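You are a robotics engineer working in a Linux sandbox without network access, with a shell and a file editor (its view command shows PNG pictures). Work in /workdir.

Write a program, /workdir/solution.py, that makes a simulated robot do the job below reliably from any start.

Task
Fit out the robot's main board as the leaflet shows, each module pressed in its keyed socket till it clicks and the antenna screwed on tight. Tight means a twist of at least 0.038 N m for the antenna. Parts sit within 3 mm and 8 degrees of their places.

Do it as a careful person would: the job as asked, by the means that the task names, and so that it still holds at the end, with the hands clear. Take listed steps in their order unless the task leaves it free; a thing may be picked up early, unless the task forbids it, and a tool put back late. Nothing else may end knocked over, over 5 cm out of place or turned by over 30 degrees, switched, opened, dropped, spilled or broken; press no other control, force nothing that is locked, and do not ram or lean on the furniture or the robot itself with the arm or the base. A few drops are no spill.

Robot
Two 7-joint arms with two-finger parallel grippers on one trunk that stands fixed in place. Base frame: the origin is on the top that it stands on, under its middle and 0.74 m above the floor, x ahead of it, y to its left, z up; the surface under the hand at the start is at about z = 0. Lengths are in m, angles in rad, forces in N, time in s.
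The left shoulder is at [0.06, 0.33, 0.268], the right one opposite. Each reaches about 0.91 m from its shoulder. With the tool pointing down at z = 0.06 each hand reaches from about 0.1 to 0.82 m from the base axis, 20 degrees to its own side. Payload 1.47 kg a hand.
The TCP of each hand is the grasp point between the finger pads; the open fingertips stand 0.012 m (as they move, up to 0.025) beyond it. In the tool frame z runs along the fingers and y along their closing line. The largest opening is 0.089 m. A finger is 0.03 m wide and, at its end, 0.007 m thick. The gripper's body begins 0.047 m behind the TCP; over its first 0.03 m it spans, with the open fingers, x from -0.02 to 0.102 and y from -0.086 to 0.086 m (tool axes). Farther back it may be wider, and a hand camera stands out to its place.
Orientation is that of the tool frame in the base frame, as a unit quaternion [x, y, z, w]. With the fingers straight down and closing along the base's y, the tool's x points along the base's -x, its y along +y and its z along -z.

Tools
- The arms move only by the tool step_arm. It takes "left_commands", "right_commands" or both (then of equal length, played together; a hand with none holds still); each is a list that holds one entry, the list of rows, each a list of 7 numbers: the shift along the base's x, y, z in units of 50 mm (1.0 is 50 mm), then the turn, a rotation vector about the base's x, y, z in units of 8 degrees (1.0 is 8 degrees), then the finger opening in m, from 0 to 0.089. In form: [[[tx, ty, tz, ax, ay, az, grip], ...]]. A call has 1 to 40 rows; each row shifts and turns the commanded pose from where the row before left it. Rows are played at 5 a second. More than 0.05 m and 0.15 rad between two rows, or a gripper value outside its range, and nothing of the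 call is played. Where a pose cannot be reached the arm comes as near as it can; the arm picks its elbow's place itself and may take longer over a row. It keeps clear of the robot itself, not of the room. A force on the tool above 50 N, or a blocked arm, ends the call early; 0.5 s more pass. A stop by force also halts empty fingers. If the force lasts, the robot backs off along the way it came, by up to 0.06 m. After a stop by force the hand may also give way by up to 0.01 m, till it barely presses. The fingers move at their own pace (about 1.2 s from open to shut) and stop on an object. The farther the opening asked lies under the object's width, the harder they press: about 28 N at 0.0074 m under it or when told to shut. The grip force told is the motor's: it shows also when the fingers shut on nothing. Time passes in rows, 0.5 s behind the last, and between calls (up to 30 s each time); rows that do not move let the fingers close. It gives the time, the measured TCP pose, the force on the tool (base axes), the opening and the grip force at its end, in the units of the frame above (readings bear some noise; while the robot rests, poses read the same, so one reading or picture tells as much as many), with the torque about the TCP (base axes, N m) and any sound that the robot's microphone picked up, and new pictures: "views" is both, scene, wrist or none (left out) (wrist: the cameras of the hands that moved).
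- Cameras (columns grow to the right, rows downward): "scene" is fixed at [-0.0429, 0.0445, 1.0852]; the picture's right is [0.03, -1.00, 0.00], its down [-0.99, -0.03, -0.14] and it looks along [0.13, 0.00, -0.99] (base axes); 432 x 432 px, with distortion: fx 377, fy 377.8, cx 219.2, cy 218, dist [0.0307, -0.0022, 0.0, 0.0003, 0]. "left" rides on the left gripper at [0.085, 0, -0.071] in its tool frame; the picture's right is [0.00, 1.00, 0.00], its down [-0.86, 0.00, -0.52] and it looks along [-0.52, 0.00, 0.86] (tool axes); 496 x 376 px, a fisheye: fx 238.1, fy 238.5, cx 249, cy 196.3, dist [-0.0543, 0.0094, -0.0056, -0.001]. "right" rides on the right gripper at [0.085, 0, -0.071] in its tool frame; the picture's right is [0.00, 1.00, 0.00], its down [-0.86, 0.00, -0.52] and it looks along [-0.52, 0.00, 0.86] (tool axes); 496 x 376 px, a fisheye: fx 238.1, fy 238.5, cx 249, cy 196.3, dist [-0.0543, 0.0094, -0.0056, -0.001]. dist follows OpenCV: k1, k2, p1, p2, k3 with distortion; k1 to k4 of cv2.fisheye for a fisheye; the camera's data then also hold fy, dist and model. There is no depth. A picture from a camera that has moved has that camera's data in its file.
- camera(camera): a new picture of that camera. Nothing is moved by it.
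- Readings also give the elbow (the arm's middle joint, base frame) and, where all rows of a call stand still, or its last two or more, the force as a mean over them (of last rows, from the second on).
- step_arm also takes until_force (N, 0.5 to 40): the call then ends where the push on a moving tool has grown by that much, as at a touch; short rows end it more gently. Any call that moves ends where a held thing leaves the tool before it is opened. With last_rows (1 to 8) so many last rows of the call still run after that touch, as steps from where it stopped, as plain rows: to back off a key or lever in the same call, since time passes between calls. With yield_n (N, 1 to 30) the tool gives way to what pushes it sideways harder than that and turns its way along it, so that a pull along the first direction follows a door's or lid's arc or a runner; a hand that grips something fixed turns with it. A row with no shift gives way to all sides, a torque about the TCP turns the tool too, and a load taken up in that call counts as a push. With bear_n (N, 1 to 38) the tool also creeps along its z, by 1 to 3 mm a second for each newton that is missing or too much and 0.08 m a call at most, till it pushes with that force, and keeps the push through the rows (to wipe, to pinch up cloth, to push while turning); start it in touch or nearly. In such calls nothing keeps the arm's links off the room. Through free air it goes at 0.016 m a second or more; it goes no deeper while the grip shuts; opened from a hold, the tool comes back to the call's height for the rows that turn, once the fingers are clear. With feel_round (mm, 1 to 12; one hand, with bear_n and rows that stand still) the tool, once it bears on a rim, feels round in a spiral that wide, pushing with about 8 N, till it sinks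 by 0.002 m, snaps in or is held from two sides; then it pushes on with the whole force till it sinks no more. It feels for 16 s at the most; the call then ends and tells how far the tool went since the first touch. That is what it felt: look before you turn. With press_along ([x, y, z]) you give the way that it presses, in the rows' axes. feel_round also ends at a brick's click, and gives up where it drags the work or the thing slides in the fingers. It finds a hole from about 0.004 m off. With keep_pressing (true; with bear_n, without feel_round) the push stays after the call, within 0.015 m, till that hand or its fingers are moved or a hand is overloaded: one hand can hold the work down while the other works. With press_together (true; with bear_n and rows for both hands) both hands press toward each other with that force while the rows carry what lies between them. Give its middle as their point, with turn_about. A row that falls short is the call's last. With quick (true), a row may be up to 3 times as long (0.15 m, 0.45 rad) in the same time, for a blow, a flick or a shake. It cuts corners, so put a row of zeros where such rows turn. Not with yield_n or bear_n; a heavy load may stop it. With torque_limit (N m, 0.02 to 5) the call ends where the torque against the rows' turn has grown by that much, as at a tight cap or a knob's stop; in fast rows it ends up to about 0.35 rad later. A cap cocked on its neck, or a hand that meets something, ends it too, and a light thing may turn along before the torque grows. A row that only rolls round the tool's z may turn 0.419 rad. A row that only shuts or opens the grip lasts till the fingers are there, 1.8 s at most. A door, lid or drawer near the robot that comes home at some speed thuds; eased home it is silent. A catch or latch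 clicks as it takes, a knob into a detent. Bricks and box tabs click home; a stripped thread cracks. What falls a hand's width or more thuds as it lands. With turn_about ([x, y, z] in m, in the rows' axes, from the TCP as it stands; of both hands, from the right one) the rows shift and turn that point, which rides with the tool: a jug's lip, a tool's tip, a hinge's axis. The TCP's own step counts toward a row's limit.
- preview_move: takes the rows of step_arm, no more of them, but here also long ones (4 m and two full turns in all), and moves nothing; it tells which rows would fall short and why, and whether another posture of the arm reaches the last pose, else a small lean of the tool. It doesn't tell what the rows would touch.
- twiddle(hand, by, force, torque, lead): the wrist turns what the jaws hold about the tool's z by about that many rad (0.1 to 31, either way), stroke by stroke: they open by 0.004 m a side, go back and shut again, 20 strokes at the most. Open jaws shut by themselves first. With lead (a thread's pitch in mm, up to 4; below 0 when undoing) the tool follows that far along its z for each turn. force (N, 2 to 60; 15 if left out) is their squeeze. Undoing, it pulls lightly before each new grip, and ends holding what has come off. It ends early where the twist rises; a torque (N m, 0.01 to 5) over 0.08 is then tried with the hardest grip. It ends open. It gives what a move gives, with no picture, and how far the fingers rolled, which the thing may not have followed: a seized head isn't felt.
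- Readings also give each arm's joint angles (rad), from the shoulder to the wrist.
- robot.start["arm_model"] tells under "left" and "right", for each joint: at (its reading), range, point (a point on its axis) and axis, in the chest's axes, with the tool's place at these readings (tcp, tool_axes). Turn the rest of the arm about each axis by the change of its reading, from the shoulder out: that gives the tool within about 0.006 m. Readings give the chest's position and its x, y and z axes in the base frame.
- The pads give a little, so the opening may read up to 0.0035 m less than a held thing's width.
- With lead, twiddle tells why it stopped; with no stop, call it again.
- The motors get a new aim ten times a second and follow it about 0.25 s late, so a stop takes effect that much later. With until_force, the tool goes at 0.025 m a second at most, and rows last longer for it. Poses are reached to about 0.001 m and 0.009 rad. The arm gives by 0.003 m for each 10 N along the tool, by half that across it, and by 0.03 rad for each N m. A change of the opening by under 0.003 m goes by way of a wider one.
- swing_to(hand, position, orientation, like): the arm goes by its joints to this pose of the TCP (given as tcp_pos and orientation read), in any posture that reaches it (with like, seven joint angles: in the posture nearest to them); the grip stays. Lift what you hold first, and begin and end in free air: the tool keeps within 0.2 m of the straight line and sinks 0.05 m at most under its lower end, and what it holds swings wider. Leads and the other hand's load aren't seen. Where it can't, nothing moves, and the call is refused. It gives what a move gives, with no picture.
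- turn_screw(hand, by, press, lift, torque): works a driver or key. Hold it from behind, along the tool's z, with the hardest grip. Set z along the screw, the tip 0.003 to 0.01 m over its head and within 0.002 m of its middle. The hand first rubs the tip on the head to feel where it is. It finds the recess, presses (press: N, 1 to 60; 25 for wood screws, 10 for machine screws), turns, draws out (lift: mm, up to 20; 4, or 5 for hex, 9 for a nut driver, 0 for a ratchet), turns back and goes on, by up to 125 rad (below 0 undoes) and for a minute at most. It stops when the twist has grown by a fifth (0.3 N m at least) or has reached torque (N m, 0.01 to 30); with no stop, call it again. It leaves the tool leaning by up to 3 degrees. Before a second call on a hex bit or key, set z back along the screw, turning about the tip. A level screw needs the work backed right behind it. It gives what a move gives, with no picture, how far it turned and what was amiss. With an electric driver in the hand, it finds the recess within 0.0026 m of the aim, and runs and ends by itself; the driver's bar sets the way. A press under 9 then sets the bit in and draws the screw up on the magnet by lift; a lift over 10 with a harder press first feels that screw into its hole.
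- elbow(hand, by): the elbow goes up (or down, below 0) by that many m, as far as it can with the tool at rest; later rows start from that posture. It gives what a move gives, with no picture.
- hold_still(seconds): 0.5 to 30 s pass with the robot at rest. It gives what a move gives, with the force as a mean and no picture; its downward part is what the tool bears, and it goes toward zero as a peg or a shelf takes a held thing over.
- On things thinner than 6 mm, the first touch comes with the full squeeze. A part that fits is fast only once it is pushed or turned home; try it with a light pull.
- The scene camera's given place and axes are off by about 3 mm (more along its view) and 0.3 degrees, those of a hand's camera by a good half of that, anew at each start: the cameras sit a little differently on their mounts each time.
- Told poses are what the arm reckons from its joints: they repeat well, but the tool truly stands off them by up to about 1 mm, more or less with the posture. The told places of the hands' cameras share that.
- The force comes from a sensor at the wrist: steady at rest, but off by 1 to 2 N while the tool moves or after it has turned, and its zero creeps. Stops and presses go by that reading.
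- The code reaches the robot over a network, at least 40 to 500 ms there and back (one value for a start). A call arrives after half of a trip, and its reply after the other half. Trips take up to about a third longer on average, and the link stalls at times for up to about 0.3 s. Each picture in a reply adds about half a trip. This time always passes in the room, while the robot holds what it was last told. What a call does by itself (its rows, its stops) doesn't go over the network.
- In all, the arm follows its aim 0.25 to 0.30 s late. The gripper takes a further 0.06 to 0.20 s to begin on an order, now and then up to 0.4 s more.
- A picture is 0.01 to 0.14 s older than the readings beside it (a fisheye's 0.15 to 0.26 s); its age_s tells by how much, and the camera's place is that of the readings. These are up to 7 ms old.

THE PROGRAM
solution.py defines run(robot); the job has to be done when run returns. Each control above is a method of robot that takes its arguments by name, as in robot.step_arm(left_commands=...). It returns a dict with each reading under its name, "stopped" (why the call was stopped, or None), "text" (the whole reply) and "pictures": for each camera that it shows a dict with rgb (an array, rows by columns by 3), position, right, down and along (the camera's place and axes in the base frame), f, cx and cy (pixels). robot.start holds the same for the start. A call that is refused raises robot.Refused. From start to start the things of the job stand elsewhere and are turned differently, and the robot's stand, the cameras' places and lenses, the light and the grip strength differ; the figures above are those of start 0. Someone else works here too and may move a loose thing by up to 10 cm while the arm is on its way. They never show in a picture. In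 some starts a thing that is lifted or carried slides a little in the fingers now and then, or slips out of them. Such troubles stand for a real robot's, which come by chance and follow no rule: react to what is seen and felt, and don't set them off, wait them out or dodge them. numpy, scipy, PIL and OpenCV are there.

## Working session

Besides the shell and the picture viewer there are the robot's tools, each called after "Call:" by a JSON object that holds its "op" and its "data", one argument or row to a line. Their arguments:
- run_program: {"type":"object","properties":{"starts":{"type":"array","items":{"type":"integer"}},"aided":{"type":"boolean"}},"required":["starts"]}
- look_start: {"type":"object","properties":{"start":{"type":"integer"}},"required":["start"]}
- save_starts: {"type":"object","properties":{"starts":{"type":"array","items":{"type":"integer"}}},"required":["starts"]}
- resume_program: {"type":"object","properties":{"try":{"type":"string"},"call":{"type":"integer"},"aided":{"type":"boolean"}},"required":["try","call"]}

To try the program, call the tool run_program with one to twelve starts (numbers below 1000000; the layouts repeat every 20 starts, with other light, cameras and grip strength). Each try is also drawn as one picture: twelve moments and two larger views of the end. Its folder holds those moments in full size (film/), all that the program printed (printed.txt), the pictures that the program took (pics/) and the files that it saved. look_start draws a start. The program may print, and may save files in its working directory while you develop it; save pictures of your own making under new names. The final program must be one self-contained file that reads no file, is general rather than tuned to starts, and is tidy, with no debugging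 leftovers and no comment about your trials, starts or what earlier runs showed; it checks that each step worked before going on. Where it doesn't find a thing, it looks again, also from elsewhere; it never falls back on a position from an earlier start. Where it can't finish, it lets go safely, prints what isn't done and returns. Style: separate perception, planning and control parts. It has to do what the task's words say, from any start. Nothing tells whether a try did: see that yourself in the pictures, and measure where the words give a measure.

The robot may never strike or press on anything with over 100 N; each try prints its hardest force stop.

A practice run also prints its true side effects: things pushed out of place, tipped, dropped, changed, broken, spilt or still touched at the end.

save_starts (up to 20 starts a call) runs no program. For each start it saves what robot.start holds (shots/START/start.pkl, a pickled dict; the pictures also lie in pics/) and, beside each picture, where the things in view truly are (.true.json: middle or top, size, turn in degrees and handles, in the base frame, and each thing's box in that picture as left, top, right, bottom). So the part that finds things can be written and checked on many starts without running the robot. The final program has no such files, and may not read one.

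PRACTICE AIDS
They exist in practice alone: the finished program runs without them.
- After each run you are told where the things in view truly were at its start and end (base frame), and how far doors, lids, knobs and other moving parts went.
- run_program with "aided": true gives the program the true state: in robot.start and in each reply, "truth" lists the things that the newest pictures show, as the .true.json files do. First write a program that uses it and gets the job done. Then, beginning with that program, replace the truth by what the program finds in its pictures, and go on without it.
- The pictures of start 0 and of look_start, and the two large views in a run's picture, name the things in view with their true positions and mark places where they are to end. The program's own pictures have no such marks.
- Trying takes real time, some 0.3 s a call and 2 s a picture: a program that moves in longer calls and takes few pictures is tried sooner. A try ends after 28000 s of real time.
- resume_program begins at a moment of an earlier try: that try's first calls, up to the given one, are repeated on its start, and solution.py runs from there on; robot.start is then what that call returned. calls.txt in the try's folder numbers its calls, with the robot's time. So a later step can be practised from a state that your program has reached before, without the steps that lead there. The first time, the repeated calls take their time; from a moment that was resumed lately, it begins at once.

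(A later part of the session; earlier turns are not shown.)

View /workdir/v/a.png

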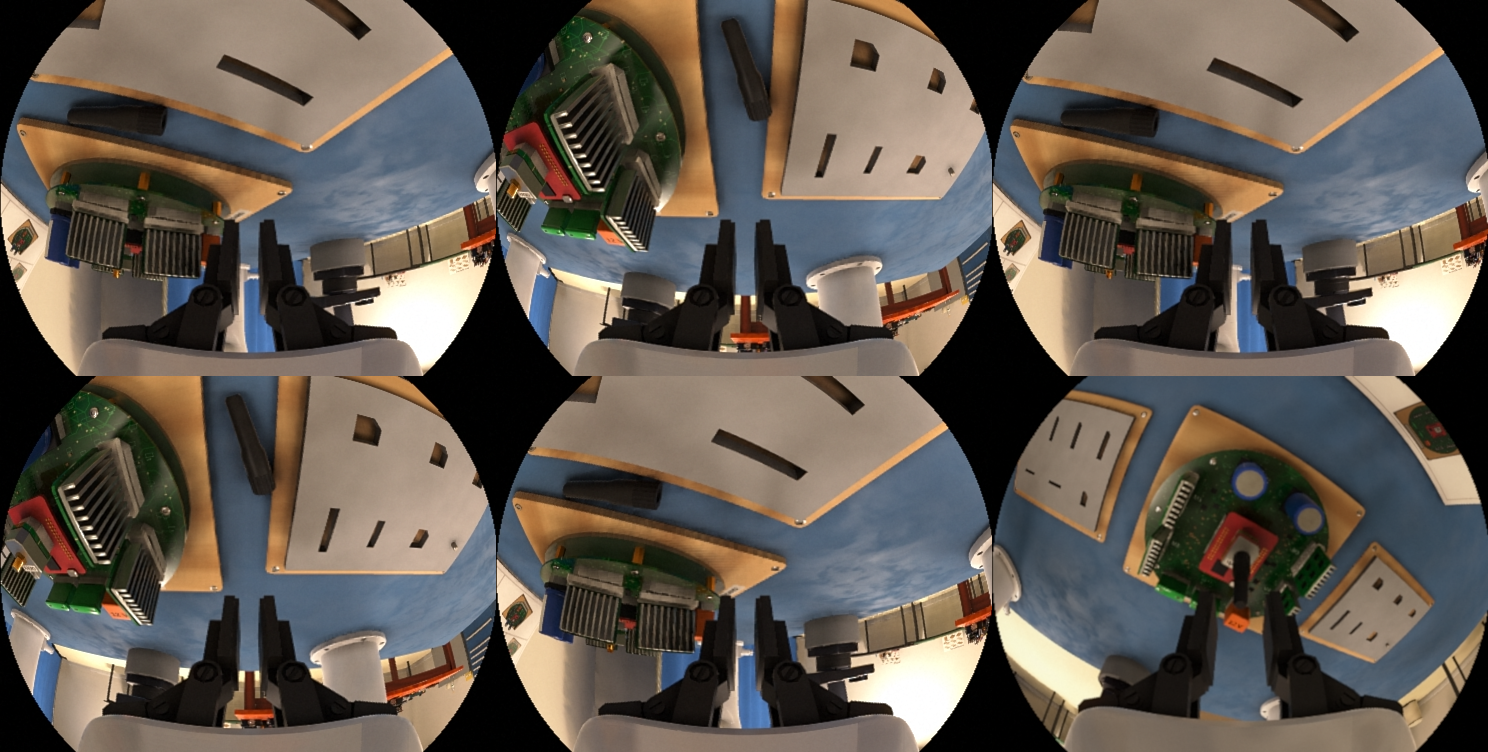

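```bash
cd /workdir && cat src/90_job.py src/80_handler.py
```

```text
# ======================================================================================
# Control: the job
# ======================================================================================

ROUNDS_PER_PART = 45


class Job:
    """Works through the leaflet. Each round looks at how things stand, and does the next thing."""

    def __init__(self, robot):
        self.rig = Rig(robot)
        self.world = self.rig.world
        self.scout = Scout(self.rig)
        self.handler = Handler(self.rig, self.scout)
        self.surveyed = self.tight = False
        self.searches = 0

    @property
    def step(self):
        """The first kind of part of which not all are in their seats."""
        return next((kind for kind in STEPS if self.world.free_seats(kind)), None)

    @property
    def holder(self):
        return next((arm for arm in self.rig.arms if arm.held), None)

    def planner(self, part):
        return Planner(self.world, part, self.rig.at_hand and self.rig.at_hand.kinematics)

    def do(self):
        rounds, seated = 0, len(self.world.seated())
        while not self.tight:
            if len(self.world.seated()) > seated:
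                rounds, seated = 0, len(self.world.seated())
            if rounds == ROUNDS_PER_PART:
                raise GiveUp('too many tries at the same step')
            rounds += 1
            checkpoint(self) #DEV
            try:
                self.advance()
            except (Setback, self.rig.arms[0].robot.Refused) as setback:
                print(f'Setback: {setback}.')
                trace('SETBACK', setback) #DEV
                self.recover()

    def advance(self):
        world = self.world
        suspects = [part for part in world.loose() if part.suspect]
        if not world.leaflet or not world.bench:
            self.scout.find_furniture()
        elif not self.surveyed:
            self.scout.survey()
            self.surveyed = True
            if world.missing():
                self.scout.search(thorough=False)
            trace('survey', [kind.name for kind in world.missing()], *['\n     %s %s' % (p.kind.name, compare(p.kind, p.pose)) for p in world.parts]) #DEV
        elif self.holder:
            self.deliver(self.holder)
        elif suspects:
            self.scout.examine(suspects[0])
        elif self.scout.trails:
            self.scout.search(thorough=False)
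        elif not self.step:
            self.handler.tighten(next(part for part in world.parts if part.kind is ANTENNA))
            self.tight = True
        elif world.loose(self.step):
            self.fetch(self.step)
        else:
            self.search_again()

    def search_again(self):
        """A part that is due is missing. Search widely; the second time, doubt all that was found before."""
        self.searches += 1
        if self.searches > 3:
            raise GiveUp(f'a {self.step.name} was not found')
        if self.searches > 1:
            self.world.parts = [part for part in self.world.parts if part.seat is not None or part.kind is ANTENNA]
            self.world.hazards = []
            self.scout.survey()
        self.scout.search(thorough=True)

    def fetch(self, kind):
        """Pick up a part of that kind, or else move a neighbour out of its way."""
        hand = (self.rig.at_hand or self.rig.arms[0]).tool.p
        parts = sorted(self.world.loose(kind), key=lambda part: (
            part.failures, not part.views or part.doubt > MM, part.pose.R[2, 2] < 0.9, norm(part.middle - hand)))
        part = parts[0]
        if not self.know(part):
            return
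        if not self.pick(part, (1, 2, 3, 4)):
            part.failures, part.misses = part.failures + 1, []
            if all(other.failures for other in parts):
                self.make_room(part)

    def know(self, part):
        """See to it that a part's pose is known well. Returns False if something else needs looking at first."""
        if (part.doubt > 0.5 * MM or not part.views) and not self.scout.examine(part):
            return False
        self.scout.sharpen_neighbours(part)
        return not any(other.suspect for other in self.world.loose())

    def pick(self, part, move_counts):
        """Try the best ways to pick a part up. Returns whether one had a route."""
        for pick in itertools.islice(self.planner(part).plans(move_counts, self.rig.admits), 8):
            try:
                if self.handler.pick(part, pick):
                    return True
            except Blocked:
                part.misses.append(pick)
                raise
        return False

    def make_room(self, part):
        """Move away what lies near a part or near its seat, or else the part itself."""
        places = np.array([part.middle] + [seat.p for _, seat in self.planner(part).seats()])
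        distances = {other: np.linalg.norm(places - other.middle, axis=1).min()
                     for other in self.world.loose() if other is not part}
        for other in sorted((other for other in distances if distances[other] < 0.11), key=distances.get) + [part]:
            if not self.know(other) or self.pick(other, (2, 3, 0) if other is not part else (0,)):
                return
        part.suspect = True
        raise Setback(f'there is no way to take hold of the {part.kind.name}')

    def deliver(self, arm):
        """Bring the held part to its seat if its turn has come and it is held fit for that; else put it down."""
        part = arm.held.part
        planner = self.planner(part)
        due = part.kind is self.step and not arm.held.doubtful
        for moves in (1, 2, 3, 4, 0)[not due:]:
            planner.effort = 0
            for drop in itertools.islice(planner.drops(arm.kinematics, arm.held.grasp, moves, LEAST_GAP), 4):
                if self.handler.bring(arm, drop):
                    (self.handler.put_down if drop.seat is None else self.handler.seat)(arm, drop)
                    if part.seat is not None:
                        print(f'The {part.kind.name} is in its place.')
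                    return
        raise Setback(f'there is nowhere to bring the {part.kind.name}')

    def recover(self):
        """After a setback: a part that has left the fingers has to be looked for."""
        arm = self.holder
        if arm and arm.empty:
            self.scout.lose(arm.held.part, arm.tool.p)
            arm.held, arm.opening = None, 0.01

    def wind_up(self):
        """Let go safely, take the hands out of the way and tell what is left undone."""
        for attempt in range(4):
            try:
                if self.holder:
                    self.holder.held.doubtful = True
                    (self.deliver if attempt < 2 else self.handler.let_go)(self.holder)
                for arm in self.rig.arms:
                    self.rig.park(arm)
                break
            except (Setback, self.rig.arms[0].robot.Refused):
                self.recover()
        undone = [f'{len(self.world.free_seats(kind))} x {kind.name}' for kind in STEPS if self.world.free_seats(kind)]
        undone += ['tightening the antenna'] * (not self.tight)
        print(f"Not done: {', '.join(undone)}." if undone else 'The main board is fitted out.')


def run(robot):
    job = Job(robot)
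    try:
        job.do()
    except GiveUp as reason:
        print(f'Giving up: {reason}.')
    except Exception as error:
        traceback.print_exc() #DEV
        if isinstance(error, TimeoutError): raise #DEV
        print(f'Giving up after an error: {error!r}.')
    job.wind_up()
# ======================================================================================
# Control: handling the parts
# ======================================================================================

FAST, EASY, GENTLE = 5 * MM, 1.5 * MM, 0.6 * MM
TIGHTENING, THREAD_PITCH, LEAST_TURNS = 0.06, 0.7, 2


class Handler:
    """Picks parts up, puts them down, presses them home and screws the antenna on."""

    def __init__(self, rig, scout):
        self.rig, self.scout, self.world = rig, scout, rig.world
        self.turns = 0.0

    def sight(self, arm, part):
        """Check in the newest picture that a loose part is still there, and take its pose from it.
        A seated part goes with the board."""
        if part.seat is not None:
            part.pose = track_place(self.world, self.world.seat_pose(part.kind, part.seat), [arm.view])
            return
        pose = track_part(self.world, part, arm.view)
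        gone = shows_gone(self.world, replace(part, pose=pose), arm.view, [part])
        trace('sight', part.kind.name, gone, offset(part.pose, pose, part.kind.shape), compare(part.kind, pose)) #DEV
        if gone or not near(part.kind, pose, part.pose, 3.5 * MM, 5 * DEG):
            part.suspect = True
            raise Setback(f'the {part.kind.name} is not as it was seen before')
        part.pose = pose

    def sight_held(self, arm):
        """Take from the newest picture how the part sits in the fingers. Returns whether it sits as before."""
        part, grasp = arm.held.part, arm.held.grasp
        before, fit = part.pose, track_held(self.world, part, arm.view, grasp.grip)
        part.pose, arm.held.grasp = fit.pose, Grasp(fit.pose.inverse @ arm.tool, grasp.grip)
        trace('sight_held', part.kind.name, 'q %.1f' % fit.quality, compare(part.kind, fit.pose)) #DEV
        return near(part.kind, fit.pose, before, 2 * MM, 3 * DEG)

    def reach_round(self, arm, part, grasp, way_out):
        """From just outside, bring the open fingers round a resting part."""
        self.sight(arm, part)
        if self.scout.notice(arm.view, part):
            raise Setback('something nearby has moved')
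        goal, way = part.pose @ grasp.tool, unit(way_out)
        try:
            for _ in range(2):
                distance = max(0.0, (arm.tool.p - goal.p) @ way)
                legs = [(goal.shifted(way * min(left, distance)), pace)
                        for left, pace in ((distance, FAST), (4 * MM, FAST), (0.0, EASY))]
                if not arm.creep(legs, 7, look=True) or norm(arm.tool.p - goal.p) < 1.2 * MM:
                    return self.sight(arm, part)
            raise Blocked(f'the fingers met something on their way to the {part.kind.name}')
        except Setback:
            arm.slide(way_out)
            raise

    def pick(self, part, pick):
        """Take hold of a part and lift it. Returns False if there is no route to it."""
        arm, grip, way_out = self.rig.arm_with(pick.arm), pick.grasp.grip, pick.access.way_out
        trace('PICK', part.kind.name, arm.name, 'moves', pick.moves, 'axis', grip.axis, 'tilt %.0f' % (tilt_of(pick.access.tool) / DEG), 'opening', pick.access.opening, 'tcp', pick.access.tool.p) #DEV
        if not self.rig.approach(arm, pick.access):
            return False
        self.reach_round(arm, part, pick.grasp, way_out)
        arm.set_opening(0.0)
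        part.views = []
        if not -4 * MM < arm.width - grip.width < 2 * MM:
            part.suspect, width = True, arm.width
            arm.set_opening(pick.access.opening)
            arm.slide(way_out)
            raise Blocked(f'the fingers shut to {width / MM:.0f} mm on the {part.kind.name}, not as planned')
        arm.held, part.misses = Hold(part, squeezed(Grasp(part.pose.inverse @ arm.tool, grip))), []
        arm.slide(way_out, look=True)
        self.sight_held(arm)
        return True

    def release(self, arm, access):
        """Open the fingers, draw back and take a picture."""
        arm.held = None
        arm.set_opening(access.opening)
        arm.slide(access.way_out, look=True)

    def bring(self, arm, drop):
        """Carry the held part to just short of a drop. Returns False if there is no route."""
        trace('DROP', arm.held.part.kind.name, 'seat', drop.seat, 'tilt %.0f' % (tilt_of(drop.access.tool) / DEG), 'part tilt %.0f' % (angle_between(drop.pose.R[:, 2], Z) / DEG), drop.pose.p) #DEV
        if not self.rig.approach(arm, drop.access):
            return False
        if not self.sight_held(arm):
            raise Setback(f'the {arm.held.part.kind.name} has slid in the fingers')
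        return True

    def lower(self, arm, pose, brisk, beyond, force):
        """Lower the held part toward a pose till it touches. Returns how far above the pose it then is."""
        goal = pose @ arm.held.grasp.tool
        height = arm.tool.p[2] - goal.p[2]
        legs = [(goal.shifted(Z * min(height, above)), pace)
                for above, pace in ((height, FAST), (brisk + 3 * MM, FAST), (brisk, EASY), (-beyond, GENTLE))]
        arm.creep(legs, force)
        return arm.tool.p[2] - goal.p[2]

    def put_down(self, arm, drop):
        """Set the held part on the mat. At an early touch another spot is tried once."""
        part = arm.held.part
        for _ in range(3):
            height = self.lower(arm, drop.pose, 2 * MM, 4 * MM, 2.5)
            trace('put down at height %.1f' % (height / MM), truth_of(arm)) #DEV
            if height < 3 * MM:
                break
        if height > 7.5 * MM and not arm.held.doubtful:
            arm.held.doubtful = True
            self.world.hazards.append(Block(drop.pose, (0.03, 0.03, height + 0.01)))
            arm.slide(drop.access.way_out)
            raise Setback(f'something is in the way where the {part.kind.name} was to be put down')
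        self.release(arm, drop.access)
        part.pose, part.doubt, part.suspect = drop.pose, 2 * MM, True
        trace('after release', compare(part.kind, part.pose)) #DEV

    def let_go(self, arm):
        """With nowhere to bring the held part, set it down on whatever is below."""
        part = arm.held.part
        arm.creep([(arm.tool.shifted(-Z * part.pose(part.kind.hull)[:, 2].min()), FAST)], 3)
        self.release(arm, Access(arm.tool, arm.width + 8 * MM, 0.05 * Z))
        part.doubt, part.suspect = 2 * MM, True

    def push_home(self, arm, seat, spiral):
        """Feel the held part into its socket and press. Returns whether it has clicked."""
        clicks = arm.clicks
        self.lower(arm, seat, PLUG_LENGTH + 1.5 * MM, MM, 3)
        if arm.clicks == clicks:
            arm.feel(20, spiral)
        for force in (20, 32):
            trace('pressed', (seat.inverse @ arm.held.part.pose).p / MM, arm.clicks > clicks, truth_of(arm)) if force == 20 or arm.clicks == clicks else None #DEV
            if arm.clicks == clicks and (seat.inverse @ arm.held.part.pose).p[2] < 3 * MM:
                arm.push(force)
        return arm.clicks > clicks

    def find_post(self, arm, seat):
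        """Touch the post's top with the antenna's rim. With both at one height, a picture tells how far
        apart they are. Returns the antenna's seat."""
        self.lower(arm, seat.shifted(Z * PLUG_LENGTH + arm.tool.R[:, 1] * 3.5 * MM), 3.5 * MM, 4 * MM, 2)
        arm.look()
        self.sight_held(arm)
        trace('touched post at', (seat.inverse @ arm.held.part.pose).p / MM) #DEV
        seat = seat.shifted(Z * (arm.held.part.pose.p[2] - PLUG_LENGTH - seat.p[2]))
        seat = track_post(self.world, seat, arm.view)
        arm.slide(Z * 3 * MM)
        return seat

    def set_on_post(self, arm, seat, spiral):
        """Bring the held antenna onto its post, where it sits above its thread. Returns whether it is on.
        Once on, it must not be lifted: it would pull the radio module out."""
        seat = self.find_post(arm, seat)
        caught = self.lower(arm, seat, PLUG_LENGTH + 1.5 * MM, 0.0, 2) > 3 * MM and arm.feel(5, spiral - 1)
        off = arm.held.part.pose.p - seat.p
        trace('antenna', off / MM, truth_of(arm)) #DEV
        return off[2] < (8 if caught else 4) * MM and norm(off[:2]) < 5.5 * MM

    def seat(self, arm, drop):
        """Put the held part into its seat, and check that it is there."""
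        part = arm.held.part
        insert = self.set_on_post if part.kind is ANTENNA else self.push_home
        for spiral in (3, 4, 5):
            if insert(arm, track_place(self.world, drop.pose, [arm.view]), spiral):
                break
            arm.slide(drop.access.way_out, look=True)
            if not self.sight_held(arm):
                raise Setback(f'the {part.kind.name} has slid in the fingers')
        else:
            part.failures += 1
            arm.held.doubtful = True
            raise Setback(f'the {part.kind.name} does not go into its socket')
        self.release(arm, drop.access)
        part.pose, part.doubt = drop.pose.shifted(Z * 2 * MM * (part.kind is ANTENNA)), 0.5 * MM
        if not self.sits(part):
            part.suspect = True
            raise Setback(f'the {part.kind.name} is not in its place')
        part.seat = drop.seat

    def sits(self, part):
        """Whether a part is where it should be on the board: by the newest picture, or else by two more."""
        return (shows_seated(self.world, part, [self.rig.at_hand.view])
                or shows_seated(self.world, part, self.scout.views_around(part.middle, CLOSE, 2)))

    def screw(self, arm, turns):
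        """Turn the antenna between the fingers. Returns whether the twist rose to TIGHTENING."""
        reply = arm.read(arm.robot.twiddle(hand=arm.name, by=2 * math.pi * turns, force=15, torque=TIGHTENING,
                                           lead=math.copysign(THREAD_PITCH, turns)))
        rolled = re.search(r'fingers rolled: -?([\d.]+)', reply['text'])
        self.turns += math.copysign(float(rolled[1]) / (2 * math.pi), turns) if rolled else 0.0
        return 'rose to the torque' in reply['text']

    def tighten(self, antenna):
        """Screw the antenna down till it holds the full twist twice running. Binding early, it is eased back."""
        at_hand = self.rig.at_hand and self.rig.at_hand.kinematics
        antenna.pose = seat = self.world.seat_pose(ANTENNA, antenna.seat)
        for kinematics, grasp, access in plan_screwing(self.world, antenna, at_hand):
            arm = self.rig.arm_with(kinematics)
            if self.rig.approach(arm, access):
                break
        else:
            raise Setback('no hand can get at the antenna')
        self.reach_round(arm, antenna, grasp, access.way_out)
        stops = 0
        for _ in range(8):
            stops = stops + 1 if self.screw(arm, 1) else 0
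            if stops == 2 and self.turns > LEAST_TURNS:
                break
            if stops == 2:
                self.screw(arm, -0.5)
                stops = 0
        arm.set_opening(access.opening)
        arm.follow([arm.kinematics.line(arm.tool, Pose(access.tool.R, arm.tool.p), arm.joints)])
        arm.slide(access.way_out, look=True)
        antenna.pose = seat
        if not self.sits(antenna):
            antenna.seat, antenna.suspect, self.turns = None, True, 0.0
            raise Setback('the antenna is not in its place')
        if stops < 2:
            raise Setback('the antenna has not come tight')
```

```bash
cd /workdir && cat src/20_models.py src/25_world.py
```

```text
# ======================================================================================
# Models: the shapes of the modules, the bench, the leaflet and the hand
# ======================================================================================

(MAT, WOOD, FOAM, BOARD, PAPER, WHITE, BLACK, GREEN, LIME, ORANGE, PURPLE, RED, BLUE, METAL, FINS,
 GOLD, LABEL, PRINT, FINGER, UNKNOWN) = range(20)


def rectangle(width, length, cut=0.0, at=(0, 0)):
    """A counter-clockwise outline; `cut` takes off the (+x, +y) corner, which is the key."""
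    x, y = width / 2, length / 2
    corner = [(x, y - cut), (x - cut, y)] if cut else [(x, y)]
    return np.array([(-x, -y), (x, -y), *corner, (-x, y)]) + at


def disc(radius, sides=24, at=(0, 0), arc=None):
    angles = np.linspace(*arc, sides) if arc else np.arange(sides) * 2 * math.pi / sides
    return radius * np.c_[np.cos(angles), np.sin(angles)] + at


def grown(outline, by):
    """The outline with every side moved outward by the same distance."""
    along = unit(np.roll(outline, -1, axis=0) - outline)
    out = np.c_[along[:, 1], -along[:, 0]]
    before = np.roll(out, 1, axis=0)
    return outline + by * (out + before) / (1 + (out * before).sum(axis=1, keepdims=True))


class Prism:
    """A convex outline drawn out from z = low to high (mm), with the colour of its faces."""

    def __init__(self, outline, low, high, colour, top=None, pose=None):
        outline, count = np.array(outline, float), len(outline)
        self.corners = (pose or Pose())(np.vstack([np.c_[outline, [z] * count] for z in (low, high)]) * MM)
        ring = list(range(count))
        self.faces = [[i, (i + 1) % count, (i + 1) % count + count, i + count] for i in ring]
        self.faces += [ring[::-1], [i + count for i in ring]]
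        self.colours = np.array([colour] * (count + 1) + [colour if top is None else top])
        a, b, c = (self.corners[[face[i] for face in self.faces]] for i in range(3))
        self.normals = unit(np.cross(b - a, c - b) / MM ** 2)
        self.offsets = (self.normals * a).sum(axis=1)
        self.middle = self.corners.mean(axis=0)
        self.reach = np.linalg.norm(self.corners - self.middle, axis=1).max()
        self.edges = [(i, (i + 1) % count, i, count) for i in ring]
        self.edges += [(i + count, (i + 1) % count + count, i, count + 1) for i in ring]
        self.edges += [(i, i + count, i, (i - 1) % count) for i in ring]

    def shifted(self, shift):
        moved = copy.copy(self)
        moved.corners, moved.middle = self.corners + shift, self.middle + shift
        moved.offsets = self.offsets + self.normals @ shift
        return moved

    def holds(self, points):
        return (points @ self.normals.T < self.offsets).all(axis=1)

    def cast(self, origin, rays):
        """For each ray the distance at which it enters (inf if it misses) and the face there."""
        slopes = rays @ self.normals.T
        slopes[slopes == 0] = 1e-12
        reached = (self.offsets - self.normals @ origin) / slopes
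        entering = np.where(slopes < 0, reached, -np.inf)
        face = entering.argmax(axis=1)
        depth = entering[np.arange(len(rays)), face]
        hit = (depth > 0) & (depth < np.where(slopes > 0, reached, np.inf).min(axis=1))
        return np.where(hit, depth, np.inf), face


def rays_near(origin, rays, middle, reach):
    """The indices of the rays that pass through a sphere."""
    way = middle - origin
    if norm(way) <= reach:
        return np.arange(len(rays))
    return np.flatnonzero(rays @ way > math.sqrt(way @ way - reach ** 2))


def spread_directions(count):
    z = 1 - (2 * np.arange(count) + 1) / count
    angles = np.arange(count) * math.pi * (3 - math.sqrt(5))
    return np.c_[np.sqrt(1 - z * z) * np.cos(angles), np.sqrt(1 - z * z) * np.sin(angles), z]


OUTLOOKS = spread_directions(160)


class Shape:
    """A rigid thing made of prisms."""

    def __init__(self, prisms):
        self.prisms = prisms
        self.corners = np.vstack([prism.corners for prism in prisms])
        self.middle = (self.corners.min(axis=0) + self.corners.max(axis=0)) / 2
        self.reach = np.linalg.norm(self.corners - self.middle, axis=1).max()

    def cast(self, origin, rays):
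        """Depth, colour and face normal where each ray first meets the shape."""
        depth, colour, normal = np.full(len(rays), np.inf), np.full(len(rays), UNKNOWN), np.zeros((len(rays), 3))
        near = rays_near(origin, rays, self.middle, self.reach)
        near_rays = rays[near]
        for prism in self.prisms if len(near) else ():
            chosen = rays_near(origin, near_rays, prism.middle, prism.reach)
            if len(chosen):
                found, face = prism.cast(origin, near_rays[chosen])
                first = found < depth[near[chosen]]
                chosen, face = near[chosen[first]], face[first]
                depth[chosen], colour[chosen], normal[chosen] = found[first], prism.colours[face], prism.normals[face]
        return depth, colour, normal

    def edges(self):
        """Both ends of every edge, and the normals of the two faces that meet in it."""
        return np.array([(p.corners[a], p.corners[b], p.normals[f], p.normals[g])
                         for p in self.prisms for a, b, f, g in p.edges])

    @functools.lru_cache(maxsize=None)
    def skin(self, spacing):
        """Points spread evenly on the outside: places, normals, colours and the area of each."""
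        found = []
        for prism in self.prisms:
            for face, normal, colour in zip(prism.faces, prism.normals, prism.colours):
                corners = prism.corners[face]
                axes = np.array([unit(corners[1] - corners[0]), unit(np.cross(normal, corners[1] - corners[0]))])
                flat = (corners - corners[0]) @ axes.T
                low, size = flat.min(axis=0), np.ptp(flat, axis=0)
                counts = np.maximum(1, np.round(size / spacing)).astype(int)
                cells = (np.indices(counts).reshape(2, -1).T + 0.5) / counts
                points = corners[0] + (low + cells * size) @ axes
                keep = prism.holds(points - 0.01 * MM * normal)
                for other in self.prisms:
                    keep &= ~other.holds(points + 0.1 * MM * normal)
                found += [(*point, *normal, colour, np.prod(size / counts)) for point in points[keep]]
        found = np.array(found)
        return found[:, :3], found[:, 3:6], found[:, 6].astype(int), found[:, 7]

    @functools.lru_cache(maxsize=None)
    def exposure(self, spacing):
        """For each of the OUTLOOKS, which skin points the shape itself does not hide."""
        points = self.skin(spacing)[0]
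        eyes = self.middle + OUTLOOKS * 6 * self.reach
        return np.array([self.cast(eye, unit(points - eye))[0] > np.linalg.norm(points - eye, axis=1) - 0.2 * MM
                         for eye in eyes])


def shape_of(blocks):
    """Blocks as something to see, of no known colour."""
    return Shape([Prism(disc(b.half[0] / MM * 1.03, 12) if b.rounding else rectangle(*2 * b.half[:2] / MM),
                        -b.half[2] / MM, b.half[2] / MM, UNKNOWN, pose=b.pose) for b in blocks])


def socket_walls(plug, at, low, high):
    inner, outer = grown(plug, 0.3) + at, grown(plug, 2.8) + at
    return [Prism([inner[i - 1], outer[i - 1], outer[i], inner[i]], low, high, WHITE) for i in range(len(plug))]


@dataclass(eq=False)
class Grip:
    """A box (mm) in the thing's frame, turned by `turn`, that the pads can squeeze along `axis`.
    Held so, the thing can be pressed home if the grip `seats`, and turned over if it `tips`."""
    axis: int
    low: tuple
    high: tuple
    turn: float = 0.0
    seats: bool = True
    tips: bool = True

    @property
    def width(self):
        return (self.high[self.axis] - self.low[self.axis]) * MM

    @property
    def closing(self):
        return rotation(Z * self.turn)[:, self.axis]

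    @property
    def round(self):
        """Whether the pads touch along a line only."""
        return np.subtract(self.high, self.low).min() <= 2 and self.high[2] - self.low[2] > 2

    def face(self):
        """Points on the squeezed faces, midway between them."""
        spans = [np.linspace(a, b, math.ceil((b - a) / 2) + 1) for a, b in zip(self.low, self.high)]
        spans[self.axis] = [np.mean(spans[self.axis])]
        return np.array(list(itertools.product(*spans))) @ rotation(Z * self.turn).T * MM


@dataclass(eq=False)
class Kind:
    """A kind of thing to fit. Its origin is the middle of its plug's underside, z is up.

    `marks` are the colours that give it away. It `stands` if it can be set down on its plug. Turned
    by one of its `twins` it still fits its socket; turned by one of its `lookalikes` it does not,
    but looks much the same.
    """
    name: str
    shape: Shape
    blocks: list
    grips: list
    seats: list
    marks: tuple
    stands: bool = True
    twins: tuple = (Pose(),)
    lookalikes: tuple = (HALF_TURN,)

    def body(self):
        return Body([(np.vstack([self.shape.skin(5 * MM)[0], self.hull]), 0.0)])

    def same_way(self, pose, other):
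        """Whether two poses have it turned the same way, as far as its socket cares."""
        return any(pose.angle_to(other @ twin) < 25 * DEG for twin in self.twins)

    def hull(self):
        return self.shape.corners[ConvexHull(self.shape.corners).vertices]

    def centre_of_mass(self):
        points, normals, _, areas = self.shape.skin(2 * MM)
        volumes = ((points - self.shape.middle) * normals).sum(axis=1) * areas
        return self.shape.middle + 0.75 * volumes @ (points - self.shape.middle) / volumes.sum()

    def rests(self):
        """For each way it can lie still on a flat top, the direction in its frame that is down."""
        hull, downs = ConvexHull(self.hull), [-Z]
        for *normal, offset in hull.equations:
            normal = np.array(normal)
            foot = self.centre_of_mass - (normal @ self.centre_of_mass + offset) * normal
            supported = (hull.equations[:, :3] @ foot + hull.equations[:, 3] < 1e-6).all()
            if supported and all(angle_between(normal, down) > 4 * DEG for down in downs):
                downs.append(normal)
        return downs

    def rests_firmly(self, down):
        """Whether it falls back to that rest when tipped by some degrees."""
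        def height(tip):
            return ((self.hull - self.centre_of_mass) @ rotation(tip) @ down).max()

        return all(height(axis * 10 * DEG) > height(axis * 9 * DEG) for axis in unit(np.cross(down, OUTLOOKS[::7])))

    def resting(self, down, x, y, yaw):
        """Its pose on the mat with that direction down and its middle over (x, y)."""
        R = rotation(Z * yaw) @ rotation(swing(down, -Z))
        middle = R @ self.shape.middle
        return Pose(R, (x - middle[0], y - middle[1], -(self.hull @ R[2]).min()))


def quarter_turns(axis, height=0.0):
    return tuple(Pose().turned(axis * angle * DEG, Z * height * MM) for angle in (90, 180, 270))


PLUG_LENGTH = 6 * MM
GYRO_PLUG = rectangle(8, 16, 4)
LONG_PLUG, SHORT_PLUG = rectangle(4, 36), rectangle(4, 24)
RELAY_PLUG = rectangle(16, 12, 5)
FUSE_PLUG = rectangle(24, 2.2)
CAPACITOR_PLUG = rectangle(14, 14, 5)
DRIVER_PLUG = rectangle(6, 30, 3)
RADIO_PLUG = rectangle(14, 18, 5)

GYRO = Kind(
    'gyro module',
    Shape([Prism(GYRO_PLUG, 0, 6, BLACK), Prism(rectangle(16, 22, 3.5), 6, 14, WHITE),
           Prism(rectangle(16, 22, 3.5), 14, 15.6, PURPLE), Prism(rectangle(5, 5, at=(0, -2)), 15.6, 16.2, BLACK)]),
    blocks=[Block.between((-8, -11, 0), (8, 11, 16.2))],
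    grips=[Grip(0, (-8, -11, 6), (8, 7.5, 15.6)), Grip(1, (-8, -11, 6), (4.5, 11, 15.6)),
           Grip(2, (-4, -8, 0), (4, 8, 16), seats=False)],
    seats=[(0, 4, 27)], marks=(PURPLE, WHITE))

PROCESSOR = Kind(
    'processor board',
    Shape([Prism(LONG_PLUG + (-18, 0), 0, 6, BLACK), Prism(SHORT_PLUG + (18, 0), 0, 6, BLACK),
           Prism(rectangle(8, 40, at=(-18, 0)), 6, 18, BLACK), Prism(rectangle(8, 28, at=(18, 0)), 6, 18, BLACK),
           Prism(rectangle(46, 60), 18, 20, RED), *socket_walls(RADIO_PLUG, (0, 8), 20, 26),
           Prism(rectangle(12, 12, at=(-6, -19)), 20, 21.5, BLACK),
           Prism(rectangle(8, 5, at=(12, -27)), 20, 23, METAL)]),
    blocks=[Block.between((-23, -30, 18), (23, 30, 26)), Block.between((-22, -20, 0), (22, 20, 18))],
    grips=[Grip(0, (-23, -30, 18), (23, 30, 20)), Grip(1, (-23, -30, 18), (23, 30, 20))],
    seats=[(0, 4, 27)], marks=(RED,))

RELAY = Kind(
    'relay',
    Shape([Prism(RELAY_PLUG, 0, 6, BLACK), Prism(rectangle(22, 18, 4), 6, 28, ORANGE),
           Prism(rectangle(6.2, 4.6, at=(-4.7, -2.1)), 27, 28.1, PRINT),
           Prism([(3.2, -4.4), (4.6, -4.4), (6.2, 0.2), (1.6, 0.2)], 27, 28.1, PRINT)]),
    blocks=[Block.between((-11, -9, 0), (11, 9, 28))],
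    grips=[Grip(0, (-11, -9, 6), (11, 5, 28)), Grip(1, (-11, -9, 6), (7, 9, 28)),
           Grip(2, (-8, -6, 0), (8, 6, 28), seats=False)],
    seats=[(36, -58, 27)], marks=(ORANGE,), lookalikes=quarter_turns(Z) + quarter_turns(Y, 17))

FUSE = Kind(
    'fuse',
    Shape([Prism(rectangle(8.5, 2.2, at=(x, 0)), 0, 6, METAL) for x in (-7.75, 7.75)]
          + [Prism(rectangle(3, 3, at=(x, 0)), 27, 28.1, METAL) for x in (-9, 9)]
          + [Prism(rectangle(7, 2.2), 2, 6, LIME), Prism(rectangle(29, 8), 6, 28, LIME)]),
    blocks=[Block.between((-14.5, -4, 0), (14.5, 4, 28))],
    grips=[Grip(1, (-14.5, -4, 6), (14.5, 4, 28)), Grip(0, (-14.5, -4, 6), (14.5, 4, 28), seats=False),
           Grip(2, (-12, -2.5, 0), (12, 2.5, 28), seats=False, tips=False)],
    seats=[(0, -60, 27), (-36, -60, 27)], marks=(LIME,), stands=False,
    twins=(Pose(), HALF_TURN), lookalikes=quarter_turns(Y, 17))

CAPACITOR = Kind(
    'capacitor',
    Shape([Prism(CAPACITOR_PLUG, 0, 6, BLACK), Prism(rectangle(24, 24, 5), 6, 9, BLACK),
           Prism(disc(11.3), 9, 45.8, BLUE), Prism(disc(9), 45.8, 46, METAL),
           Prism(disc(11.5, 4, arc=(25 * DEG, 65 * DEG)), 15, 44, WHITE)]),
    blocks=[Block.between((-12, -12, 0), (12, 12, 9)), Block.between((-11.5, -11.5, 9), (11.5, 11.5, 46), 11.5)],
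    grips=[Grip(0, (-11.3, -1, 9), (11.3, 1, 46), turn=angle * DEG) for angle in range(0, 180, 15)],
    seats=[(-24, 64, 27), (24, 64, 27)], marks=(BLUE,), lookalikes=quarter_turns(Z))

DRIVER = Kind(
    'driver card',
    Shape([Prism(DRIVER_PLUG, 0, 6, BLACK), Prism(rectangle(11, 40), 6, 10.5, WHITE),
           Prism(rectangle(1.6, 40, at=(-4.2, 0)), 10.5, 41.6, GREEN),
           Prism(rectangle(8.9, 37.4, at=(1.05, 0)), 12, 41.5, FINS)]
          + [Prism(rectangle(1, 6, at=(-5.5, y)), z - 2.5, z + 2.5, BLACK) for y in (-12, 0, 12) for z in (21, 33)]),
    blocks=[Block.between((-6, -20, 0), (5.5, 20, 41.6))],
    grips=[Grip(0, (-5.7, -19, 12), (5.5, 19, 41.5)), Grip(1, (-5, -20, 12), (5.5, 20, 41.5), seats=False),
           Grip(2, (-3, -15, 0), (3, 15, 41.5), seats=False)],
    seats=[(x, y, 27) for x in (-64, 64) for y in (25, -25)], marks=(GREEN, FINS),
    lookalikes=quarter_turns(X, 24))

RADIO = Kind(
    'radio module',
    Shape([Prism(RADIO_PLUG, 0, 6, BLACK), Prism(rectangle(22, 28, 4), 6, 9, GREEN),
           Prism(rectangle(21.4, 27.4, 4), 9, 18, METAL), Prism(disc(3.1, 12), 18, 26, GOLD),
           Prism(rectangle(17, 5.4, at=(0, -9.3)), 17, 18.1, LABEL)]),
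    blocks=[Block.between((-11, -14, 0), (11, 14, 18)), Block.between((-3.5, -3.5, 18), (3.5, 3.5, 26), 3.5)],
    grips=[Grip(0, (-11, -14, 6), (11, 10, 18)), Grip(1, (-11, -14, 6), (7, 14, 18))],
    seats=[(0, 12, 47)], marks=(METAL, GREEN, GOLD, LABEL))

ANTENNA = Kind(
    'antenna',
    Shape([Prism(disc(6.5, 16), 0, 14, BLACK), Prism(disc(4.3, 12), 14, 35, BLACK),
           Prism(disc(3.7, 12), 35, 55, BLACK)]),
    blocks=[Block.between((-6.5, -6.5, 0), (6.5, 6.5, 55), 6.5)],
    grips=[Grip(0, (-6.5, -1, 0), (6.5, 1, 14), turn=angle * DEG) for angle in range(0, 180, 30)],
    seats=[(0, 12, 67)], marks=(BLACK,),
    twins=tuple(Pose.flat(0, 0, angle * DEG) for angle in range(0, 360, 30)), lookalikes=())

# What the antenna stands on, in the frame of its seat. The post's top is PLUG_LENGTH above that.
TOWER = Shape([prism.shifted(np.subtract(kind.seats[0], ANTENNA.seats[0]) * MM)
               for kind in (PROCESSOR, RADIO) for prism in kind.shape.prisms])

# The leaflet's order of work.
STEPS = (GYRO, PROCESSOR, RELAY, FUSE, CAPACITOR, DRIVER, RADIO, ANTENNA)

# The bench is the main board on its base plate with a tray on either side. Its frame has the
# origin on the mat under the board's middle, y toward the capacitor sockets. One tray has a
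# pin for the antenna to stand on.
ANTENNA_PIN = np.array([299, -28, 11]) * MM
SOCKETS = ([(LONG_PLUG, (-18, 4)), (SHORT_PLUG, (18, 4))]
           + [(plug, seat[:2]) for plug, kind in ((GYRO_PLUG, GYRO), (RELAY_PLUG, RELAY), (FUSE_PLUG, FUSE),
                                                  (CAPACITOR_PLUG, CAPACITOR), (DRIVER_PLUG, DRIVER))
              for seat in kind.seats])
MAIN_PLATES = [Prism(rectangle(200, 200), 0, 8, WOOD), Prism(disc(90, 36, arc=(-60 * DEG, 240 * DEG)), 24, 26, BOARD)]
PLATES = Shape(MAIN_PLATES + [Prism(rectangle(200, 160, at=(x, 0)), 0, 4, WOOD) for x in (-235, 235)]
               + [Prism(rectangle(176, 136, at=(x, 0)), 4, 10, FOAM) for x in (-235, 235)])
SOCKET_RIMS = Shape([wall for plug, at in SOCKETS for wall in socket_walls(plug, at, 26, 33)]
                    + [Prism(grown(plug, 0.3) + at, 26, 27, BLACK) for plug, at in SOCKETS])
NAME_PLATE = Prism(rectangle(102, 14, at=(0, -89)), 7, 8.1, UNKNOWN)
BENCH = Shape(PLATES.prisms + SOCKET_RIMS.prisms + [NAME_PLATE])
BENCH_BLOCKS = ([Block.between((-100, -100, -10), (100, 100, 8)), Block.between((-90, -90, 0), (90, 90, 27), 90)]
                + [Block.between((x - 100, -80, -10), (x + 100, 80, 4)) for x in (-235, 235)]
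                + [Block.between((x - 88, -68, -10), (x + 88, 68, 10)) for x in (-235, 235)]
                + [Block.between((*(plug.min(axis=0) + at - 3), 20), (*(plug.max(axis=0) + at + 3), 33))
                   for plug, at in SOCKETS])

# The leaflet leans back on a stand. Its origin is the middle of its foot edge, y points behind it.
LEAFLET_HEIGHT = 0.27
LEAFLET_SLOPE = Pose(rotation(X * 59.5 * DEG), (0, 0, 0.006))
LEAFLET = Shape([Prism([(0, 0), (193, 0), (151, 262), (0, 6)], -210, 210, PAPER, pose=Pose(np.array([Y, Z, X]).T))])
LEAFLET_ON_MAT = Shape(LEAFLET.prisms + [Prism(rectangle(660, 60, at=(0, -38)), -1, 0, MAT)]
                       + [Prism(rectangle(115, 140, at=(x, 66)), -1, 0, MAT) for x in (-272, 272)])
LEAFLET_BLOCK = Block.between((-215, -15, -200), (215, 305, 5)).placed(LEAFLET_SLOPE)

# The table top, the wall behind it, and the robot's own fixed parts: the camera pole and the arms' feet.
TABLE_BLOCK = Block.between((-2000, -2000, -100), (2000, 2000, 0))
WALL_BLOCK = Block.between((20, -2000, -1000), (1000, 2000, 2000))
ROOM_AHEAD = 0.63
POLE_BLOCKS = [Block.between((-52, -52, 0), (52, 52, 60), 52), Block.between((-36, -36, 0), (36, 36, 100), 36),
               Block.between((-115, -32, 80), (82, 32, 135)), Block.between((-20, -20, 0), (20, 20, 1000), 20)]
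ARM_COLUMN = Block.between((-53, -53, 0), (53, 53, 330), 53)
ARM_FOOT_BLOCKS = [ARM_COLUMN, Block.between((-66, -66, 0), (66, 66, 14), 66),
                   Block.between((-92, -35, 0), (0, 35, 65))]

# The hand, in the tool frame.
WIDEST_OPENING = 0.089
PAD_HALF_WIDTH = 15 * MM
WRIST_LENGTH = 0.247
CAMERA_TILT = 31.15 * DEG
CAMERA_MOUNT = Pose(rotation(-Y * CAMERA_TILT) @ rotation(Z * 90 * DEG), (0.085, 0, -0.071))
PALM = (Body.box((-22, -55, -110), (32, 55, -46), 14, 9)
        + Body.box((-40, -50, -152), (40, 50, -100), 20, 14)
        + Body.box((-59, -22, -120), (-25, 22, -80), 14, 8)
        + Body.box((-20, -15, -15), (20, 15, 15), 9, 6).placed(Pose(rotation(-Y * CAMERA_TILT), (0.0905, 0, -0.082)))
        + Body([([(x * MM, 0, (x / 2 - 135) * MM) for x in range(30, 90, 12)], 14 * MM),
                ([(0, 0, -z * MM) for z in range(165, 280, 22)], 50 * MM)]))


def fingertip(opening):
    """How far beyond the TCP the fingertips stand: the fingers swing on an arc."""
    return -0.0299 + math.sqrt(0.055 ** 2 - (opening / 2 - 0.009) ** 2)


@functools.lru_cache(maxsize=None)
def hand_body_mm(opening):
    gap, tip = opening / 2, fingertip(opening * MM) / MM
    finger = (Body.box((-15, gap, tip - 12), (15, gap + 7, tip), 4)
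              + Body.box((-15, gap, tip - 38), (15, gap + 7, tip - 12), 6)
              + Body.box((-9, gap + 4, tip - 40), (9, gap + 14, tip - 11), 6, 2)
              + Body.box((-16, gap + 2, tip - 54), (16, gap + 24, tip - 36), 8, 5)
              + Body.box((-13, gap + 14, tip - 68), (13, gap + 36, tip - 48), 8, 5)
              + Body.box((-11, gap + 30, tip - 95), (11, min(gap + 52, 88), tip - 62), 10, 6))
    return finger + finger.placed(HALF_TURN) + PALM


def hand_body(opening):
    return hand_body_mm(round(opening / MM))


@functools.lru_cache(maxsize=None)
def finger_shapes(opening, margin=0):
    """The two finger plates as the camera sees them, and a cover for the rest of the hand."""
    gap, tip = opening / 2 / MM + 0.65, fingertip(opening) / MM - 1.1
    plates, cover = [], [Prism(rectangle(58, 118, at=(4, 0)), -110, -45, UNKNOWN)]
    for side in (1, -1):
        outline = grown(rectangle(30, 7, at=(0, side * (gap + 3.5))), margin)
        plates.append(Prism(outline, tip - 37, tip + margin, FINGER))
        cover += [Prism(rectangle(width, far - near, at=(0, side * (gap + (near + far) / 2))), tip - back, tip - front,
                        UNKNOWN) for width, near, far, front, back in
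                  ((22, 5, 15, 9, 40), (34, 0, 28, 33, 60), (30, -4, 42, 46, 70), (26, 0, 56, 58, 95))]
    return Shape(plates), Shape(cover)
@dataclass(eq=False)
class Part:
    """One thing to fit, and what is known of it. `views` and `misses` are from since it was last picked up."""
    kind: Kind
    pose: Pose
    views: list = field(default_factory=list)
    misses: list = field(default_factory=list)
    doubt: float = 2 * MM
    lead: float = 0.0
    seat: int | None = None
    suspect: bool = False
    false_alarms: int = 0
    failures: int = 0

    @property
    def middle(self):
        return self.pose(self.kind.shape.middle)

    @property
    def blocks(self):
        blocks = [block.placed(self.pose) for block in self.kind.blocks]
        return [Block(b.pose, b.half + self.doubt, b.rounding + self.doubt) for b in blocks]


@dataclass(eq=False)
class World:
    """All that has been found so far."""
    arms: list
    table: Shape | None = None
    bench: Pose | None = None
    leaflet: Pose | None = None
    parts: list = field(default_factory=list)
    hazards: list = field(default_factory=list)

    def seat_pose(self, kind, seat):
        return self.bench @ Pose(p=np.array(kind.seats[seat]) * MM)

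    def free_seats(self, kind):
        taken = {part.seat for part in self.parts if part.kind is kind}
        return [seat for seat in range(len(kind.seats)) if seat not in taken]

    def missing(self):
        """The kinds of which not all have been found."""
        return [kind for kind in STEPS if sum(part.kind is kind for part in self.parts) < len(kind.seats)]

    def loose(self, kind=None):
        return [part for part in self.parts if part.seat is None and kind in (None, part.kind)]

    def seated(self):
        return [part for part in self.parts if part.seat is not None]

    def robot_blocks(self):
        return POLE_BLOCKS + [block.placed(Pose(p=arm.foot)) for arm in self.arms for block in ARM_FOOT_BLOCKS]

    def shoulders(self):
        return Obstacles(ARM_COLUMN.placed(Pose(p=arm.foot)) for arm in self.arms)

    def robot_shape(self):
        return shape_of(self.robot_blocks())

    def things(self, without=()):
        """Everything known that a camera may see, as (shape, pose) pairs."""
        fixed = [(self.table, Pose()), (self.robot_shape, Pose()), (BENCH, self.bench), (LEAFLET, self.leaflet)]
        parts = [(part.kind.shape, part.pose) for part in self.parts if part not in without]
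        return [(shape, pose) for shape, pose in fixed + parts if shape and pose and shape not in without]

    def supports(self):
        """What a loose part may rest on."""
        return [TABLE_BLOCK] + [block.placed(self.bench) for block in BENCH_BLOCKS if self.bench]

    def height_at(self, spot):
        """The height of the mat or the bench at a spot."""
        supports = Obstacles(self.supports())
        above = np.c_[np.tile(spot[:2], (len(supports.p), 1)), supports.p[:, 0, 2]]
        return (supports.p + supports.half)[np.diag(supports.distances(above)) < 0, 0, 2].max()

    def part_blocks(self, without=()):
        return [block for part in self.parts if part not in without for block in part.blocks]

    def furniture(self):
        """The robot's fixed parts, the leaflet and the wall. Till the leaflet is found, the hands keep above
        its height; the wall is taken to stand right behind the farthest thing seen."""
        seen = [self.table.corners[:, 0].max() if self.table else ROOM_AHEAD]
        seen += [self.leaflet(LEAFLET.corners)[:, 0].max()] if self.leaflet else []
        leaflet = LEAFLET_BLOCK.placed(self.leaflet) if self.leaflet else TABLE_BLOCK.placed(Pose(p=Z * LEAFLET_HEIGHT))
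        return self.robot_blocks() + [leaflet, WALL_BLOCK.placed(Pose(p=X * max(seen)))]

    def inside(self, points):
        """How far points lie inside the table's edge."""
        top = self.table.prisms[0]
        return (top.offsets[:-2] - points @ top.normals[:-2].T).min(axis=-1)

    def blocks(self, without=()):
        """Everything known that stands in a hand's way."""
        return self.supports() + self.furniture() + self.hazards + self.part_blocks(without)

    def obstacles(self, arm, without=()):
        """What an arm has to keep clear of, once the other one has gone aside."""
        return Obstacles(self.blocks(without) + self.arms[arm is self.arms[0]].parked_blocks)
```

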